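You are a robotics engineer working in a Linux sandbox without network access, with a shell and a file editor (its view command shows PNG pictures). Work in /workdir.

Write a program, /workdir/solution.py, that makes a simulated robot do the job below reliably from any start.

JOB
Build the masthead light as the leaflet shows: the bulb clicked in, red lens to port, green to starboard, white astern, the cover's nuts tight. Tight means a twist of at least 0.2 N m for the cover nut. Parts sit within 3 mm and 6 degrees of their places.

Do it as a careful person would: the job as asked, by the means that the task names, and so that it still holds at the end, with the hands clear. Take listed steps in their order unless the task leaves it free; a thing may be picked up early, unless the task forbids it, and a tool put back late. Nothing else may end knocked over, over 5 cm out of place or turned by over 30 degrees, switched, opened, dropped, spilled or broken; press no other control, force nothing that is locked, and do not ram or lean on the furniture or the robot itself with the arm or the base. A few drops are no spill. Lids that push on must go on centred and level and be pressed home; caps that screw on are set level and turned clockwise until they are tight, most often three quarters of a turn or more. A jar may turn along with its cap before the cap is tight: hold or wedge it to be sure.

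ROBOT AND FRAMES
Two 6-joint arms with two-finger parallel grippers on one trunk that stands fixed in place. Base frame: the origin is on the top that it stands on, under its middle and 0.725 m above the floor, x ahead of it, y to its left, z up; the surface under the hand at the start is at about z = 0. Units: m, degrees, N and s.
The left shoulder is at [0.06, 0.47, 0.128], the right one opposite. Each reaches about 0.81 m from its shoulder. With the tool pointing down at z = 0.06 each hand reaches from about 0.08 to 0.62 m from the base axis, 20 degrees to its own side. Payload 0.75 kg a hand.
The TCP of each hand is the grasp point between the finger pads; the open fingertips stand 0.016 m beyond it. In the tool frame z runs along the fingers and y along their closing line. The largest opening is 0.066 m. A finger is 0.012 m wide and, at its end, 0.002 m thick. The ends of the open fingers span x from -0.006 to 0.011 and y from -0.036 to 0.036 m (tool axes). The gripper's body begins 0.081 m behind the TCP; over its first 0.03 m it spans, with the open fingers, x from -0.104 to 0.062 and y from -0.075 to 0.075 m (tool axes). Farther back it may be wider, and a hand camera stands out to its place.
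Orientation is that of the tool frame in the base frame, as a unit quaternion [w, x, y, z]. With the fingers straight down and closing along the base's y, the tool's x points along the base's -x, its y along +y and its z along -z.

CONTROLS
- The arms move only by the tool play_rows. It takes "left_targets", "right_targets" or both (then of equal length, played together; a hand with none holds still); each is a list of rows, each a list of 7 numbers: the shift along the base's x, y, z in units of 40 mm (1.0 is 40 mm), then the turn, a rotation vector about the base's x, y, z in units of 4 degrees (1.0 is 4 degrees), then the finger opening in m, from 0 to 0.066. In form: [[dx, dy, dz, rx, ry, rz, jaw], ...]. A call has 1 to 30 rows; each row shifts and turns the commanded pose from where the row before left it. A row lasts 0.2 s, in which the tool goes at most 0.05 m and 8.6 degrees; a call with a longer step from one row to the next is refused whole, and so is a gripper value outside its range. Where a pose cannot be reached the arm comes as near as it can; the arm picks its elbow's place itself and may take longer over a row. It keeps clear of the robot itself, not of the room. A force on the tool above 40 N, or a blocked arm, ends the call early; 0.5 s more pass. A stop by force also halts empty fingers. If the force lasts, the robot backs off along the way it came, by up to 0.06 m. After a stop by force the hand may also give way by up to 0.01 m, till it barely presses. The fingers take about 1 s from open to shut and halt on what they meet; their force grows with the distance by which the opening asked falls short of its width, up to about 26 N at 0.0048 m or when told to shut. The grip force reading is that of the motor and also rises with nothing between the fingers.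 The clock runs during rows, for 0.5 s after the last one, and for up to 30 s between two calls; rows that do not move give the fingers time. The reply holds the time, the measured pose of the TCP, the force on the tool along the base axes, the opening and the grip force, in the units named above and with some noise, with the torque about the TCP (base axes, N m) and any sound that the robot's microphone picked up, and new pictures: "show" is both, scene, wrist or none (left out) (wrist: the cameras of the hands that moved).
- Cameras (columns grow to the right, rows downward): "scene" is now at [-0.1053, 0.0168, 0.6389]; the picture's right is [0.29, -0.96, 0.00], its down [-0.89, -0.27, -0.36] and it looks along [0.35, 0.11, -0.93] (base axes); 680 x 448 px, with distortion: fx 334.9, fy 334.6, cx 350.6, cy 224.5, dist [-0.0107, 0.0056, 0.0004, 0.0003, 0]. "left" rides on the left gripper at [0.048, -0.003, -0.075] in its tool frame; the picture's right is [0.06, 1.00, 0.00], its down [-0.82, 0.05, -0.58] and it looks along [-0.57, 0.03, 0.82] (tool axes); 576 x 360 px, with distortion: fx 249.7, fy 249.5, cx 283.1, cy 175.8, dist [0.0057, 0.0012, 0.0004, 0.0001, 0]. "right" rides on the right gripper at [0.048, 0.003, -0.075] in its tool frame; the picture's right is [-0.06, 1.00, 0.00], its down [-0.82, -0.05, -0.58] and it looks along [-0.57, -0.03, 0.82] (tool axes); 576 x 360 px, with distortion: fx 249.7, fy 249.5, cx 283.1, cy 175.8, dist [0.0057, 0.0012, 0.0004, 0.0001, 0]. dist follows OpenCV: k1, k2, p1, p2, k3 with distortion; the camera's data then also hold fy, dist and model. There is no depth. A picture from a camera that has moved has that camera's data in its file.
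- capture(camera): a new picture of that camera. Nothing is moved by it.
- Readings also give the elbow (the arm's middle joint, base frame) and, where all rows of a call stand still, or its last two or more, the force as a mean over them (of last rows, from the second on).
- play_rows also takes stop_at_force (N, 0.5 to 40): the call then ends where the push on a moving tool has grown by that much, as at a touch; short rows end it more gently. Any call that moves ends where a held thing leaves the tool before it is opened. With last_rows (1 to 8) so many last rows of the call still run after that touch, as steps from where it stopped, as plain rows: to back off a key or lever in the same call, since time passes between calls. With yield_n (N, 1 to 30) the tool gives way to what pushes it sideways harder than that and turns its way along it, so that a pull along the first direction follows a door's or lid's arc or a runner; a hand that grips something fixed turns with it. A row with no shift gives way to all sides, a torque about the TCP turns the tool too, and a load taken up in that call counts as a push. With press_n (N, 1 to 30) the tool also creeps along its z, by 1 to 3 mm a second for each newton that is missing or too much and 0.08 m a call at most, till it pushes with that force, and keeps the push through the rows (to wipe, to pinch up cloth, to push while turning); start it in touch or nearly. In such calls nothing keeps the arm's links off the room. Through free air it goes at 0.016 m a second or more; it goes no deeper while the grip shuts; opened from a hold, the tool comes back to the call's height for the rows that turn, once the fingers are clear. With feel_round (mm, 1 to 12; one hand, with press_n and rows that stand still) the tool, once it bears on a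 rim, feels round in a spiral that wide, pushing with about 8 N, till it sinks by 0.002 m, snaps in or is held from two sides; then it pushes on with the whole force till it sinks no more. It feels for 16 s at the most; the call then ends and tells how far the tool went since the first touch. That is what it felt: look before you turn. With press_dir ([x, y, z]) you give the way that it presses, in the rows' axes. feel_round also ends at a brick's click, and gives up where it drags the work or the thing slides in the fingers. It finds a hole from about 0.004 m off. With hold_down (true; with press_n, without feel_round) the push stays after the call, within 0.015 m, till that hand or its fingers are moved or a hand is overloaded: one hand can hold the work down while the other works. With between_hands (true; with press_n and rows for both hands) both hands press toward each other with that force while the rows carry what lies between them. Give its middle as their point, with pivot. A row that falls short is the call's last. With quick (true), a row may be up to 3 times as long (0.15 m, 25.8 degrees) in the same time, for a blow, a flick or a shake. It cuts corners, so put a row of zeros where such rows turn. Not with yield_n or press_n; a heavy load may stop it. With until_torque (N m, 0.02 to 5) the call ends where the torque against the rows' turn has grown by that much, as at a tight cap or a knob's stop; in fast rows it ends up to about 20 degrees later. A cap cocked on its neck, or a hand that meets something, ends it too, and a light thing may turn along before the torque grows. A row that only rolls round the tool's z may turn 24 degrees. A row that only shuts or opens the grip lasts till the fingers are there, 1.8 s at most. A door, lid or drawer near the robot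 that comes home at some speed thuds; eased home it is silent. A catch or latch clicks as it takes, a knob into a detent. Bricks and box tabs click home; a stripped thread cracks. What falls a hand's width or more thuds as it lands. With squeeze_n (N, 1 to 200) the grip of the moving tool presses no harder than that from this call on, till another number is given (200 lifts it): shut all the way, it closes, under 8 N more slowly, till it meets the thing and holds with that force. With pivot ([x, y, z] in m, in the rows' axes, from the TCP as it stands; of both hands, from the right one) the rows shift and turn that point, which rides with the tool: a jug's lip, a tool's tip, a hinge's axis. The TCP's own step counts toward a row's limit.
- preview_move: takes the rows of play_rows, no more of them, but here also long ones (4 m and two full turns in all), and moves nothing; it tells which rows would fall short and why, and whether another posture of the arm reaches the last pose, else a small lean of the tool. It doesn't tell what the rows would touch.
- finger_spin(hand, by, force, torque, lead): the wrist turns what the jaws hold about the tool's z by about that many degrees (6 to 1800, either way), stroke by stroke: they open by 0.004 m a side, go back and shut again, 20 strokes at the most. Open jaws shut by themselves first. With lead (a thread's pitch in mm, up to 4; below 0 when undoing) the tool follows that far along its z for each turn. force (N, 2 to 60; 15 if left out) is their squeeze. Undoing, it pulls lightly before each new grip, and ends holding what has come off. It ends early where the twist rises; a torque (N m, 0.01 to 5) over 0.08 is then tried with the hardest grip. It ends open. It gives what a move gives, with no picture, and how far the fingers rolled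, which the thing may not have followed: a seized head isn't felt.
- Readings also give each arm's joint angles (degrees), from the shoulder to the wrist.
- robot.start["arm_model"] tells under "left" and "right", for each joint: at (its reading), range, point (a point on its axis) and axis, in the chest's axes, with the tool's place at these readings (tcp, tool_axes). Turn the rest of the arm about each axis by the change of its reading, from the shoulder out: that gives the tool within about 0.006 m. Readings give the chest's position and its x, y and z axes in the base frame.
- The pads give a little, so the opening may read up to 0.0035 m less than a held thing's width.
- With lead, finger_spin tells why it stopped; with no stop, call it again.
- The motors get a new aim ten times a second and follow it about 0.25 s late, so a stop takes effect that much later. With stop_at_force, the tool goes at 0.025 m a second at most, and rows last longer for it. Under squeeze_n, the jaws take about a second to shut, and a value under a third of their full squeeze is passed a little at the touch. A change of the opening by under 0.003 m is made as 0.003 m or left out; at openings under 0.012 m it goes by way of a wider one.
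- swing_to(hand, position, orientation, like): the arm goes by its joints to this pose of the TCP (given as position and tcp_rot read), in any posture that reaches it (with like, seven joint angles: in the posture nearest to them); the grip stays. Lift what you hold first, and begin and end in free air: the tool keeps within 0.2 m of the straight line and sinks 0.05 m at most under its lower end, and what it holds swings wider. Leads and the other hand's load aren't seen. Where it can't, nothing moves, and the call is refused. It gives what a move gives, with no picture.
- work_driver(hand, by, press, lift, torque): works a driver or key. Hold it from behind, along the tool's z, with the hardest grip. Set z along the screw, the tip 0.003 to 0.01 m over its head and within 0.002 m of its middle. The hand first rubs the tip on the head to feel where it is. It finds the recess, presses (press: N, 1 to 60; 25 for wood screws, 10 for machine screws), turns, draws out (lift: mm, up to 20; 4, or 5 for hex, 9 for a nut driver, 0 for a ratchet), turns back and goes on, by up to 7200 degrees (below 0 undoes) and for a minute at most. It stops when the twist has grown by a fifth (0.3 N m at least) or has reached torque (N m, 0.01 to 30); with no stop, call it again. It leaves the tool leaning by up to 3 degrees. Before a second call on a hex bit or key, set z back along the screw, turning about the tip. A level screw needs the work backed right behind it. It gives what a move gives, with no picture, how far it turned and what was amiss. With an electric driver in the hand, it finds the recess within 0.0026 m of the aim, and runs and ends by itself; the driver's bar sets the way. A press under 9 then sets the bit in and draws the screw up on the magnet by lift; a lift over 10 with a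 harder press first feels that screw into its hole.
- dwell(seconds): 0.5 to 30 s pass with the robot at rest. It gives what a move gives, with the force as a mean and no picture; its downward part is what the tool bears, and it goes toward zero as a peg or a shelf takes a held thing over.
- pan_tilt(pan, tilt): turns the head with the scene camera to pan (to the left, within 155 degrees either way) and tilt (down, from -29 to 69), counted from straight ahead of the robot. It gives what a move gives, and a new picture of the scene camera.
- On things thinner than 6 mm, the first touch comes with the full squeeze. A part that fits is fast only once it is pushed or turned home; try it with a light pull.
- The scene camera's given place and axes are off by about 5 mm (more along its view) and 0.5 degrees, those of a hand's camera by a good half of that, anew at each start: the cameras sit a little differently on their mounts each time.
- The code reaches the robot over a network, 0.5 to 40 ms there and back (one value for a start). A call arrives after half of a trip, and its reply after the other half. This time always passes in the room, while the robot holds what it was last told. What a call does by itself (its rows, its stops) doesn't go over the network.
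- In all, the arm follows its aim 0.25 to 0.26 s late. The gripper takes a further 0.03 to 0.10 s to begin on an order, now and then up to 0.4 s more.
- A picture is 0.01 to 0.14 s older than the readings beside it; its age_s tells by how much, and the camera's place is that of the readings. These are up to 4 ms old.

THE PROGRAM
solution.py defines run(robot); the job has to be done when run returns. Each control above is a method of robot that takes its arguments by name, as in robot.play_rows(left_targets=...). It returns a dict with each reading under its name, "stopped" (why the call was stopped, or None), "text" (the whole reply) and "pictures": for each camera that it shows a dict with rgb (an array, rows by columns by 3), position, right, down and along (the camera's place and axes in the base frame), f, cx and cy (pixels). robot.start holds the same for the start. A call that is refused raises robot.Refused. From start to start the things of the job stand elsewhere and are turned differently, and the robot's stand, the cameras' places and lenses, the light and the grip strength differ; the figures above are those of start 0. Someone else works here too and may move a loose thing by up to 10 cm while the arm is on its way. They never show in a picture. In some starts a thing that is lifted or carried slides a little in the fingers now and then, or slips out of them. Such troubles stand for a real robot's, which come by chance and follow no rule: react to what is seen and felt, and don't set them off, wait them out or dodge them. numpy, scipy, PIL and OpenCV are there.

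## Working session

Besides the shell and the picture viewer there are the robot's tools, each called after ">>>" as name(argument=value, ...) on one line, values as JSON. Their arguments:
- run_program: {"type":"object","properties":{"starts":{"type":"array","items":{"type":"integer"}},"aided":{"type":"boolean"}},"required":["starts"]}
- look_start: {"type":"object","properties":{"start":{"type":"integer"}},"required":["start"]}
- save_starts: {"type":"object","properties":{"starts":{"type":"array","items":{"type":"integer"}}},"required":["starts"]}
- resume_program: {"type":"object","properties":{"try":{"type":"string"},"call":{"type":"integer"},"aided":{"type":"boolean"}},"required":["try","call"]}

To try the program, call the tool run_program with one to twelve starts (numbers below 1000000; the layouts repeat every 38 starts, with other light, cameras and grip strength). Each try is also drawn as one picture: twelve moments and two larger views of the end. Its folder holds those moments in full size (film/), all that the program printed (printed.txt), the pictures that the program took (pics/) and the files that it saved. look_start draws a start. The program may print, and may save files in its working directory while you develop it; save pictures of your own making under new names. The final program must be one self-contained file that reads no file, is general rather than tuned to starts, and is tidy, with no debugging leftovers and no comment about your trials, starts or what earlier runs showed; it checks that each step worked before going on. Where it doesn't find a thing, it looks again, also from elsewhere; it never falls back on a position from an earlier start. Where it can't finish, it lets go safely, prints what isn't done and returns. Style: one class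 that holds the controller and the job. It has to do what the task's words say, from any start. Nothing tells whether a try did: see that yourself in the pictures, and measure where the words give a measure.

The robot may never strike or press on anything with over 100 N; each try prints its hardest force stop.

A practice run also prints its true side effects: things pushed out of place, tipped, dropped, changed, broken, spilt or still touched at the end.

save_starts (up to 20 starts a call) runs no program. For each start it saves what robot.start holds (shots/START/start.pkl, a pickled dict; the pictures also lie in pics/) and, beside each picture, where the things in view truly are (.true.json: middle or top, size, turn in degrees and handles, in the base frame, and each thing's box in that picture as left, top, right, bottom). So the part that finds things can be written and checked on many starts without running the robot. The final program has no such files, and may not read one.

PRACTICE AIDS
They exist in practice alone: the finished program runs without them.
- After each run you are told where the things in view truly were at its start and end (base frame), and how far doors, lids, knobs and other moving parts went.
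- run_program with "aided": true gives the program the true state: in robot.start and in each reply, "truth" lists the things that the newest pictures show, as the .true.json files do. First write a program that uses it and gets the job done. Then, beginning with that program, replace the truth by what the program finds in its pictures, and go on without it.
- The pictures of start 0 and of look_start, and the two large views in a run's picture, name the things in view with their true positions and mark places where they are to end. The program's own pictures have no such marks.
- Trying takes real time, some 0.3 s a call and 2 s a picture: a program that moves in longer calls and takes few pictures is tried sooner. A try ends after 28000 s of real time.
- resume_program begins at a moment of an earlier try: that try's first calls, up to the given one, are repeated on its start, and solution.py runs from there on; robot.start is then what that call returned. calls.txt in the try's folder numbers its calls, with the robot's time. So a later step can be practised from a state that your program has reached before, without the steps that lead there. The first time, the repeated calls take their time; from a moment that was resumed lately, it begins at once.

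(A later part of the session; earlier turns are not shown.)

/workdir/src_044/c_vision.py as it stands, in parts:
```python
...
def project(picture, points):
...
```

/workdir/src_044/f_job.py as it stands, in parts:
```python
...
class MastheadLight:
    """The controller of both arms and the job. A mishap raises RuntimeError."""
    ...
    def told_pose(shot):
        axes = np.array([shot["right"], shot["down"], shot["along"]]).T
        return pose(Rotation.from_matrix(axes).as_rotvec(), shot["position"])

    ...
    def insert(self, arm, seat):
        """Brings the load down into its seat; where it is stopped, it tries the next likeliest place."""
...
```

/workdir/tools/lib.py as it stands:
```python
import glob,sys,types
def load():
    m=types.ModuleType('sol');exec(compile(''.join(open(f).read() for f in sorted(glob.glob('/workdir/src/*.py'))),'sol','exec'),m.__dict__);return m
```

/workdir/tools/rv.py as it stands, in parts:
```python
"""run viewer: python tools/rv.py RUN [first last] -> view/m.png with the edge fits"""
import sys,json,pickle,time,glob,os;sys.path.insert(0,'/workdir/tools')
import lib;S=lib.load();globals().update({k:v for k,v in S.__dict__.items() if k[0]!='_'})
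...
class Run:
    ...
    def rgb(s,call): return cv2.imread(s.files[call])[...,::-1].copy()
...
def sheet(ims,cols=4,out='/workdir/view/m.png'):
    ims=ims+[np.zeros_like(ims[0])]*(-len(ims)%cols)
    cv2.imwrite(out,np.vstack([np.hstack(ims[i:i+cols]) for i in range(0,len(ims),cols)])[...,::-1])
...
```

>>> run_program(starts=[172,173,174,175,176,177])

```text
start 172: the program ran to its end; ended at 1453 s after 984 calls; force stops 0; side effects: none; picture: runs/045_start172/film.png
truly, at the start (base frame, m): red lens middle [0.095, 0.158, 0.025], turned -133.0 degrees; green lens middle [0.334, 0.287, 0.025], turned -117.0 degrees; white lens middle [0.255, 0.338, 0.025], turned -177.0 degrees; light cover middle [0.359, -0.182, 0.01], turned -93.0 degrees; led bulb middle [0.4, 0.395, 0.022], turned 146.0 degrees; cover nut middle [0.194, 0.236, 0.012], turned -33.0 degrees; cover nut middle [0.075, -0.044, 0.012], turned -139.0 degrees; cover nut middle [0.299, -0.056, 0.012], turned -174.0 degrees; liner cup middle [0.198, -0.42, 0.033], turned -90.0 degrees; catch pot middle [0.278, -0.58, 0.043], turned -90.0 degrees; bulb block middle [0.328, 0.42, 0.007], turned -90.0 degrees; leaflet middle [0.545, -0.62, 0.133], turned -90.0 degrees; leaflet middle [0.541, 0.099, 0.133], turned -92.0 degrees; pot lid middle [0.363, -0.78, 0.017], turned -90.0 degrees
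truly, at the end (base frame, m): white lens middle [0.247, 0.1, 0.075], turned 180.0 degrees; light cover middle [0.279, 0.099, 0.11], turned -90.0 degrees; cover nut middle [0.262, 0.061, 0.118], turned -97.0 degrees; cover nut middle [0.262, 0.139, 0.118], turned 79.0 degrees; cover nut middle [0.321, 0.1, 0.118], turned 88.0 degrees; liner cup middle [0.198, -0.42, 0.033], turned -90.0 degrees; bulb block middle [0.328, 0.42, 0.007], turned -90.0 degrees; catch pot middle [0.278, -0.58, 0.043], turned -90.0 degrees; leaflet middle [0.545, -0.62, 0.133], turned -90.0 degrees; pot lid middle [0.363, -0.78, 0.017], turned -90.0 degrees; rim seal middle [0.198, -0.78, 0.007], turned -90.0 degrees
Trying to fit the cover: the cover is not where it was seen.
The masthead light is built.

start 173: the program ran to its end; ended at 1466 s after 854 calls; force stops 0; side effects: none; picture: runs/045_start173/film.png
truly, at the start (base frame, m): red lens middle [0.314, 0.211, 0.025], turned -141.0 degrees; green lens middle [0.271, 0.507, 0.025], turned -175.0 degrees; white lens middle [0.18, 0.258, 0.025], turned 174.0 degrees; light cover middle [0.295, -0.1, 0.01], turned 5.0 degrees; led bulb middle [0.248, 0.239, 0.022], turned -154.0 degrees; cover nut middle [0.128, 0.169, 0.012], turned 139.0 degrees; cover nut middle [0.131, 0.263, 0.012], turned 30.0 degrees; cover nut middle [0.121, 0.068, 0.012], turned -140.0 degrees; bulb block middle [0.328, 0.42, 0.007], turned -90.0 degrees; leaflet middle [0.545, -0.62, 0.133], turned -90.0 degrees; catch pot middle [0.278, -0.58, 0.043], turned -90.0 degrees; liner cup middle [0.198, -0.42, 0.033], turned -90.0 degrees; leaflet middle [0.505, 0.122, 0.133], turned -85.0 degrees; pot lid middle [0.363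, -0.78, 0.017], turned -90.0 degrees
truly, at the end (base frame, m): white lens middle [0.246, 0.099, 0.075], turned 180.0 degrees; light cover middle [0.278, 0.1, 0.11], turned -90.0 degrees; cover nut middle [0.321, 0.1, 0.118], turned -42.0 degrees; cover nut middle [0.262, 0.061, 0.118], turned -168.0 degrees; cover nut middle [0.006, 0.068, 0.012], turned 1.0 degrees; liner cup middle [0.198, -0.42, 0.033], turned -90.0 degrees; bulb block middle [0.328, 0.42, 0.007], turned -90.0 degrees; catch pot middle [0.278, -0.58, 0.043], turned -90.0 degrees; leaflet middle [0.545, -0.62, 0.133], turned -90.0 degrees; pot lid middle [0.363, -0.78, 0.017], turned -90.0 degrees; rim seal middle [0.198, -0.78, 0.007], turned -90.0 degrees; leaflet middle [0.505, 0.122, 0.133], turned -85.0 degrees
Trying to fit the cover: stopped in row 4 (right hand): the held thing left the tool; the commanded pose is now the measured one.
Trying to fit the cover: stopped in row 6 (left hand): the held thing left the tool; the commanded pose is now the measured one.
Trying to fit the nut: stopped in row 6 (left hand): the held thing left the tool; the commanded pose is now the measured one.
Trying to fit the nut: the nut cannot be gripped where it is.
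Trying to fit the nut: the nut cannot be gripped where it is.
Trying to fit the nut: the nut cannot be gripped where it is.
Trying to fit the nut: the nut cannot be gripped where it is.
Trying to fit the nut: the nut cannot be gripped where it is.
Trying to fit the nut: the nut cannot be gripped where it is.
Stopped: could not fit the nut. Not done: fit the nut, tighten a nut, tighten a nut, tighten a nut, tighten a nut, tighten a nut, tighten a nut

start 174: the program ran to its end; ended at 1268 s after 853 calls; force stops 0; side effects: none; picture: runs/045_start174/film.png
truly, at the start (base frame, m): red lens middle [0.148, 0.184, 0.025], turned 97.0 degrees; green lens middle [0.237, 0.376, 0.025], turned -176.0 degrees; white lens middle [0.254, 0.253, 0.025], turned -60.0 degrees; light cover middle [0.241, -0.075, 0.01], turned -8.0 degrees; led bulb middle [0.27, 0.314, 0.022], turned 100.0 degrees; cover nut middle [0.106, -0.004, 0.012], turned -112.0 degrees; cover nut middle [0.127, 0.106, 0.012], turned 52.0 degrees; cover nut middle [0.194, 0.066, 0.012], turned 139.0 degrees; bulb block middle [0.378, 0.47, 0.007], turned -90.0 degrees; catch pot middle [0.328, -0.53, 0.043], turned -90.0 degrees; liner cup middle [0.248, -0.37, 0.033], turned -90.0 degrees; leaflet middle [0.595, -0.57, 0.133], turned -90.0 degrees; rim seal middle [0.248, -0.73, 0.007], turned -90.0 degrees; leaflet middle [0.561, 0.106, 0.133], turned -86.0 degrees; pot lid middle [0.413, -0.73, 0.017], turned -90.0 degrees
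truly, at the end (base frame, m): white lens middle [0.296, 0.149, 0.075], turned 180.0 degrees; light cover middle [0.329, 0.15, 0.11], turned -90.0 degrees; cover nut middle [0.312, 0.111, 0.118], turned 110.0 degrees; cover nut middle [0.371, 0.15, 0.118], turned -15.0 degrees; cover nut middle [0.312, 0.189, 0.118], turned -176.0 degrees; catch pot middle [0.328, -0.53, 0.043], turned -90.0 degrees; liner cup middle [0.248, -0.37, 0.033], turned -90.0 degrees; bulb block middle [0.378, 0.47, 0.007], turned -90.0 degrees; leaflet middle [0.595, -0.57, 0.133], turned -90.0 degrees; rim seal middle [0.248, -0.73, 0.007], turned -90.0 degrees; pot lid middle [0.413, -0.73, 0.017], turned -90.0 degrees
The masthead light is built.

start 175: the program ran to its end; ended at 1421 s after 978 calls; force stops 0; side effects: none; picture: runs/045_start175/film.png
truly, at the start (base frame, m): red lens middle [0.278, 0.206, 0.025], turned 115.0 degrees; green lens middle [0.166, 0.041, 0.025], turned -113.0 degrees; white lens middle [0.234, 0.149, 0.025], turned -100.0 degrees; light cover middle [0.375, -0.253, 0.01], turned -138.0 degrees; led bulb middle [0.471, 0.313, 0.022], turned 8.0 degrees; cover nut middle [0.459, -0.021, 0.012], turned 139.0 degrees; cover nut middle [0.231, -0.151, 0.012], turned 38.0 degrees; cover nut middle [0.363, -0.076, 0.012], turned 91.0 degrees; bulb block middle [0.378, 0.37, 0.007], turned -90.0 degrees; leaflet middle [0.597, 0.031, 0.133], turned -92.0 degrees
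truly, at the end (base frame, m): white lens middle [0.297, 0.05, 0.075], turned -180.0 degrees; light cover middle [0.329, 0.05, 0.11], turned -90.0 degrees; cover nut middle [0.312, 0.089, 0.118], turned 92.0 degrees; cover nut middle [0.312, 0.011, 0.118], turned -47.0 degrees; cover nut middle [0.37, 0.05, 0.118], turned 14.0 degrees; liner cup middle [0.248, -0.47, 0.033], turned -90.0 degrees; bulb block middle [0.378, 0.37, 0.007], turned -90.0 degrees; catch pot middle [0.328, -0.63, 0.043], turned -90.0 degrees; leaflet middle [0.595, -0.67, 0.133], turned -90.0 degrees
The masthead light is built.

start 176: the program ran to its end; ended at 1278 s after 895 calls; force stops 0; side effects: none; picture: runs/045_start176/film.png
truly, at the start (base frame, m): red lens middle [0.156, 0.005, 0.025], turned 4.0 degrees; green lens middle [0.213, 0.367, 0.025], turned -86.0 degrees; white lens middle [0.075, 0.113, 0.025], turned -104.0 degrees; light cover middle [0.339, -0.099, 0.01], turned 57.0 degrees; led bulb middle [0.264, 0.304, 0.022], turned -85.0 degrees; cover nut middle [0.218, -0.057, 0.012], turned 0.0 degrees; cover nut middle [0.207, -0.01, 0.012], turned 80.0 degrees; cover nut middle [0.11, -0.218, 0.012], turned 108.0 degrees; liner cup middle [0.198, -0.42, 0.033], turned -90.0 degrees; catch pot middle [0.278, -0.58, 0.043], turned -90.0 degrees; leaflet middle [0.545, -0.62, 0.133], turned -90.0 degrees; bulb block middle [0.328, 0.42, 0.007], turned -90.0 degrees; leaflet middle [0.528, 0.218, 0.133], turned -85.0 degrees; pot lid middle [0.363, -0.78, 0.017], turned -90.0 degrees
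truly, at the end (base frame, m): white lens middle [0.246, 0.099, 0.075], turned -180.0 degrees; light cover middle [0.278, 0.099, 0.11], turned -90.0 degrees; cover nut middle [0.262, 0.061, 0.118], turned -88.0 degrees; cover nut middle [0.321, 0.1, 0.118], turned 0.0 degrees; cover nut middle [0.262, 0.139, 0.118], turned 27.0 degrees; liner cup middle [0.198, -0.42, 0.033], turned -90.0 degrees; bulb block middle [0.328, 0.42, 0.007], turned -90.0 degrees; catch pot middle [0.278, -0.58, 0.043], turned -90.0 degrees; leaflet middle [0.545, -0.62, 0.133], turned -90.0 degrees; leaflet middle [0.528, 0.218, 0.133], turned -85.0 degrees; pot lid middle [0.363, -0.78, 0.017], turned -90.0 degrees; rim seal middle [0.198, -0.78, 0.007], turned -90.0 degrees
The masthead light is built.

start 177: the program ran to its end; ended at 1372 s after 913 calls; force stops 0; side effects: none; picture: runs/045_start177/film.png
truly, at the start (base frame, m): red lens middle [0.218, 0.448, 0.025], turned -162.0 degrees; green lens middle [0.382, 0.514, 0.025], turned -111.0 degrees; white lens middle [0.304, 0.314, 0.025], turned 36.0 degrees; light cover middle [0.33, -0.176, 0.01], turned 173.0 degrees; led bulb middle [0.128, 0.183, 0.022], turned -113.0 degrees; cover nut middle [0.161, 0.067, 0.012], turned 46.0 degrees; cover nut middle [0.25, -0.044, 0.012], turned -142.0 degrees; cover nut middle [0.096, 0.075, 0.012], turned -164.0 degrees; bulb block middle [0.378, 0.42, 0.007], turned -90.0 degrees; liner cup middle [0.248, -0.42, 0.033], turned -90.0 degrees; catch pot middle [0.328, -0.58, 0.043], turned -90.0 degrees; leaflet middle [0.528, 0.172, 0.133], turned -88.0 degrees; leaflet middle [0.595, -0.62, 0.133], turned -90.0 degrees; rim seal middle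 [0.248, -0.78, 0.007], turned -90.0 degrees
truly, at the end (base frame, m): white lens middle [0.297, 0.1, 0.075], turned 180.0 degrees; light cover middle [0.329, 0.1, 0.11], turned -90.0 degrees; cover nut middle [0.312, 0.061, 0.118], turned -36.0 degrees; cover nut middle [0.312, 0.139, 0.118], turned 138.0 degrees; cover nut middle [0.371, 0.1, 0.118], turned 22.0 degrees; liner cup middle [0.248, -0.42, 0.033], turned -90.0 degrees; catch pot middle [0.328, -0.58, 0.043], turned -90.0 degrees; bulb block middle [0.378, 0.42, 0.007], turned -90.0 degrees; leaflet middle [0.595, -0.62, 0.133], turned -90.0 degrees; rim seal middle [0.248, -0.78, 0.007], turned -90.0 degrees; leaflet middle [0.528, 0.172, 0.133], turned -88.0 degrees; pot lid middle [0.413, -0.78, 0.017], turned -90.0 degrees
The masthead light is built.
```

```bash
cd /workdir; ls dev tools; tail -n +780 runs/045_start173/calls.txt | cut -c1-110 | awk '{k=$2" "$3} 1' | head -80 | awk 'NR%2==1'; grep -h "fall short" runs/04[0-4]*/trace.txt | cut -c1-330 | head -5; grep -c "fall short" runs/04[0-4]*/trace.txt | grep -v ":0"
```

```text
dev:
ba.py
cam.py
core1.py
dbg.py
drops.py
fitk.py
geo.py
kba.py
kin.py
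lib0.py
lib1.py
x1.py
x2.py
x3.py
x_nut.py

tools:
build.sh
ed.py
exp.py
final.py
fing.py
fing2.py
geom.py
geom2.py
jm.py
jt.py
lib.py
mont.py
old.py
pics.py
refit.py
rep.py
rm.py
rv.py
seq.py
slides.py
span.py
sum.sh
summ.py
t_cam.py
t_cam2.py
t_cam3.py
t_cov.py
t_det.py
t_fix.py
t_insp.py
t_lens.py
t_load.py
t_nut.py
t_plan.py
t_rec.py
t_sc.py
t_scene.py
t_sel.py
t_sel2.py
t_sel3.py
t_sel4.py
t_sel5.py
tr.sh
yaws.py
780 1262.4 s swing_to
782 1271.2 s play_rows
784 1272.0 s capture
786 1278.3 s swing_to
788 1282.2 s swing_to
790 1289.3 s play_rows
792 1290.0 s capture
794 1295.4 s play_rows
796 1297.8 s swing_to
798 1298.7 s capture
800 1306.8 s play_rows
802 1307.5 s capture
804 1314.8 s swing_to
806 1321.5 s play_rows
808 1322.2 s capture
810 1332.4 s swing_to
812 1338.5 s swing_to
814 1347.2 s play_rows
816 1347.9 s capture
818 1354.1 s swing_to
820 1357.9 s swing_to
822 1365.7 s play_rows
824 1366.4 s capture
826 1376.0 s swing_to
828 1386.1 s play_rows
830 1386.8 s capture
832 1397.8 s play_rows
834 1398.6 s capture
836 1406.2 s swing_to
838 1416.3 s play_rows
840 1417.0 s capture
842 1425.5 s swing_to
844 1432.2 s play_rows
846 1432.9 s capture
848 1442.6 s swing_to
850 1447.7 s play_rows
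852 1448.4 s capture
854 1466.3 s swing_to
 116   156 left hand would fall short: row 9 (row 9: the arm would meet the robot's body; short by 0.004 m and 0.0 degrees; no clear posture reaches the last pose from here; it does with the tool turned by [-12.0, 10.0, 0.0] degrees about the base axes)
  96   135 left hand would fall short: row 9 (row 9: the arm would meet the robot's body; short by 0.017 m and 7.0 degrees; no clear posture reaches the last pose from here; it does with the tool turned by [-5.0, 14.0, 1.0] degrees about the base axes)
  97   135 left hand would fall short: row 9 (row 9: the arm would meet the robot's body; short by 0.01 m and 3.0 degrees; no clear posture reaches the last pose from here; it does with the tool turned by [-5.0, 14.0, 1.0] degrees about the base axes)
  98   135 left hand would fall short: row 9 (row 9: the arm would meet the robot's body; short by 0.012 m and 5.0 degrees; no clear posture reaches the last pose from here; it does with the tool turned by [6.0, 14.0, -2.0] degrees about the base axes)
  99   135 left hand would fall short: row 9 (row 9: the arm would meet the robot's body; short by 0.008 m and 3.0 degrees; no clear posture reaches the last pose from here; it does with the tool turned by [-1.0, 15.0, 1.0] degrees about the base axes)
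runs/042_start151/trace.txt:1
runs/043_start159/trace.txt:8
runs/044_start164/trace.txt:24
```

```bash
cd /workdir; ls runs/045_start173/pics/*.png | sort -t/ -k4 -n | tail -8; cat > /tmp/c.py <<'EOF'
import sys;sys.path.insert(0,'/workdir/tools')
from rv import *
fs=sorted(glob.glob('runs/045_start173/pics/*.png'),key=lambda f:int(os.path.basename(f).split('_')[0]))[-14:]
ims=[]
for f in fs:
    j=json.load(open(f[:-4]+'.json'));rgb=cv2.imread(f)[...,::-1]
    j=j.get('camera',j) if isinstance(j.get('camera'),dict) else j
    p=Record(pose=S.MastheadLight.told_pose(j),distortion=j['dist'],focal=np.array([j['f'],j['fy']]),centre=np.array([j['cx'],j['cy']]))
    u=project(p,np.array([[.006,.068,.012]]))[0];k=300/130
    if not(0<u[0]<rgb.shape[1] and 0<u[1]<rgb.shape[0]): continue
    im=cv2.warpAffine((255*(rgb/255)**.6).astype(np.uint8),np.array([[k,0,150-k*u[0]],[0,k,150-k*u[1]]]),(300,300),flags=cv2.INTER_CUBIC)
    cv2.putText(im,os.path.basename(f),(3,13),0,.45,(255,255,0),1);ims.append(im)
sheet(ims[-4:])
EOF
python /tmp/c.py
```

```text
runs/045_start173/pics/881_left.png
runs/045_start173/pics/885_left.png
runs/045_start173/pics/888_left.png
runs/045_start173/pics/891_left.png
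runs/045_start173/pics/894_left.png
runs/045_start173/pics/897_left.png
runs/045_start173/pics/900_left.png
runs/045_start173/pics/903_left.png
```

View /workdir/view/m.png

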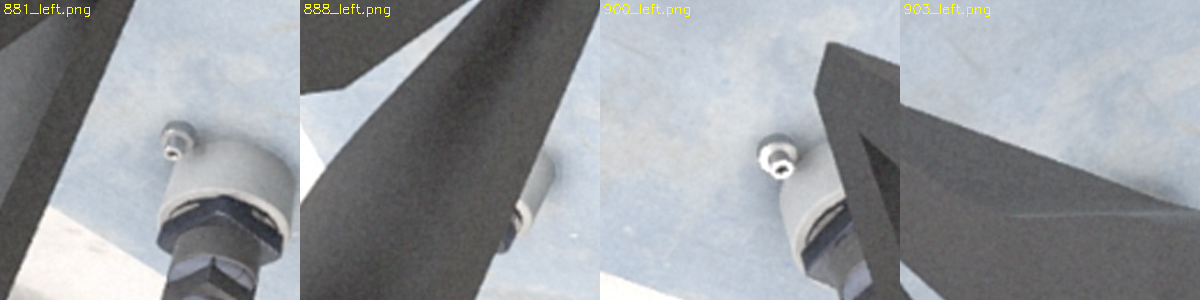

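```bash
cd /workdir; wc -l src/*.py; cat src/e_plan.py
```

```text
  108 src/a_base.py
  111 src/b_parts.py
  290 src/c_vision.py
  199 src/d_arm.py
  120 src/e_plan.py
  657 src/f_job.py
 1485 total


# ------------------------------------------------------------------ planning

MARGINS = np.array([0.002, 0.006, 0.012, 0.022])
MARGIN_COSTS = np.array([np.inf, 3.0, 0.7, 0.2])
STEP_COST = 2.0


def from_point(x, y):
    return np.hypot(GRID[..., 0] - x, GRID[..., 1] - y)


def robot_heights(arms):
    """Height map of the camera's post and the arms' feet."""
    post = np.hypot(np.maximum(GRID[..., 0], 0), GRID[..., 1])
    heights = np.maximum(0.06 * (post < 0.056), 0.6 * (post < 0.03))
    for arm in arms:
        distance = from_point(*arm.shoulder[:2, 3])
        heights = np.maximum.reduce([heights, 0.025 * (distance < 0.115), 0.17 * (distance < 0.07)])
    return heights


def leaflet_heights(plan, light):
    """Height map of the leaflets, which lean back behind the light and are wider than any part."""
    covered = ndimage.grey_closing(plan.seen & plan.covered, 9) & (GRID[..., 0] > light.pose[0, 3] + 0.09)
    leaflets = ndimage.grey_opening(covered, 55)
    return np.minimum(2.0 * CELL * np.cumsum(np.maximum.accumulate(leaflets, 1), 1), 0.275)


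def pot_heights(plan):
    """Height map of pots and cups."""
    thick = thick_parts(plan.seen & plan.covered & (plan.maps["warm"] < 0.7), 0.016)
    labels, count = ndimage.label(thick)
    warmth = ndimage.mean(plan.maps["warm"], labels, np.arange(count + 1))
    radius = ndimage.maximum(distance_to(~thick), labels, np.arange(count + 1))
    return 0.085 * (thick & ((warmth > 0.3) | (radius > 0.03))[labels])


def block_heights(plan):
    """Height map of wooden blocks."""
    return 0.015 * (distance_to(thick_parts(plan.seen & (plan.maps["warm"] > 0.65), 0.006)) < 0.003)


def with_parts(heights, parts):
    for part in parts:
        for solid in part.kind.solids:
            corners = apply(part.pose, solid)
            heights = np.maximum(heights, draw([to_cells(corners)]) * corners[..., 2].max())
    return heights


def widened(heights):
    """The height map grown by each of the margins; the table itself isn't raised."""
    grown = np.dstack([cv2.dilate(heights.astype(np.float32), disc(margin)) for margin in MARGINS])
    return np.where(grown > 0, grown + MARGINS / 2, 0.001)


def hand_points(opening):
    """Points on the fingers, their rail, the camera, the bracket and the wrist."""
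    points = []
    for z in np.linspace(0.016, -0.064, 11):
        taper = min(0.47 * (0.016 - z), 0.03)
        half, thick = 0.006 + taper, 0.003 + taper
        points += [(PAD_X + x, side * (opening / 2 + y), z)
                   for x in np.linspace(-half, half, 4) for y in (0, thick) for side in (-1, 1)]
    for x0, x1, half, z in ((-22, 22, 75, -68), (22, 62, 12, -68), (-100, -60, 25, -92),
                            (-118, -60, 25, -115), (-35, 35, 35, -150), (-35, 35, 35, -220)):
        points += [(x * MM, y * MM, z * MM) for x in np.linspace(x0, x1, 3)
                   for y in np.linspace(-half, half, 2 + half // 8)]
    return np.array(points)


def grasp_costs(arm, kind, tools, obstacles):
    """How awkward it is to grasp a part with each of some tool poses; infinite if impossible."""
    joints, length = joints_for(arm, tools), stretch(arm, tools)
    wrists = tools[:, :2, 3] - HAND * tools[:, :2, 2]
    from_post = norm(np.linspace(arm.shoulder[:2, 3], wrists, 12), axis=2).min(0)
    possible = (np.all((joints > JOINT_LOW) & (joints < JOINT_HIGH), 1) & (length < REACH) & (from_post > 0.075)
                & (abs(tools[:, 2, 1]) < 0.1) & (tools[:, 2, 2] < -0.4))
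    points = hand_points(kind.opening) @ tools[possible, :3, :3].swapaxes(1, 2) + tools[possible, None, :3, 3]
    cells = np.clip(np.round(to_cells(points)).astype(int), 0, np.array(GRID.shape[1::-1]) - 1)
    touches = np.any(obstacles[cells[..., 1], cells[..., 0]] > points[..., 2:], 1)
    costs = np.full(len(tools), np.inf)
    costs[possible] = np.where(touches, MARGIN_COSTS, 0).sum(1)
    for barred in arm.barred:
        costs += 4 * ((norm(tools[:, :2, 3] - barred[:2, 3], axis=1) < 0.01)
                      & (norm(tools[:, :3, :3] - barred[:3, :3], axis=(1, 2)) < 0.2))
    return (costs + 0.8 * (np.pi - tilt(tools)) + 0.04 * abs(joints[:, 5]) + 0.3 * abs(joints[:, 3])
            + 1.5 * ramp(length, 0.57, REACH) ** 2)


def plan_leg(arms, part, seat, direct, obstacles, spots):
    """The first leg of the cheapest way that takes a part to its seat by the first arm.

    Returns the cost, the arm, the grasp and the pose on the table that the leg
    ends in, which is None if it ends in the seat; only a direct way may do so.
    """
    kind = part.kind
    roll = abs(joints_for(arms[0], seat @ kind.grasps)[:, 5])
    seating = np.full((len(arms), 1, len(roll)), np.inf)
    seating[0] = np.where(kind.final & (roll < JOINT_HIGH[5] - 8 * DEG), 0.04 * roll * (not kind.round), np.inf)

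    def costs_at(poses):
        return (np.array([[grasp_costs(arm, kind, where @ kind.grasps, obstacles) for where in poses] for arm in arms])
                + 10 * norm(kind.grasps[:, :2, 3], axis=1))

    first = costs_at([part.pose])
    stops, onward = [], seating
    if spots and (not direct or np.min(first + seating) > STEP_COST):
        stops = [shift(*spot) @ about_z(yaw) @ rest for spot in spots for yaw in around(12)
                 for rest in kind.rests[:1 if upright(part.pose) else 2]]
        costs = costs_at(stops)
        for _ in range(3):
            remaining = np.min(costs + onward.min(1, keepdims=True), (0, 2), keepdims=True) + STEP_COST
            onward = np.hstack([seating, costs + remaining])
    total = first + onward
    total[:, 0] += 0 if direct else np.inf
    arm, stop, grasp = np.unravel_index(total.argmin(), total.shape)
    return Record(cost=total.min(), part=part, arm=arms[arm], grasp=kind.grasps[grasp], stop=([None] + stops)[stop])
```

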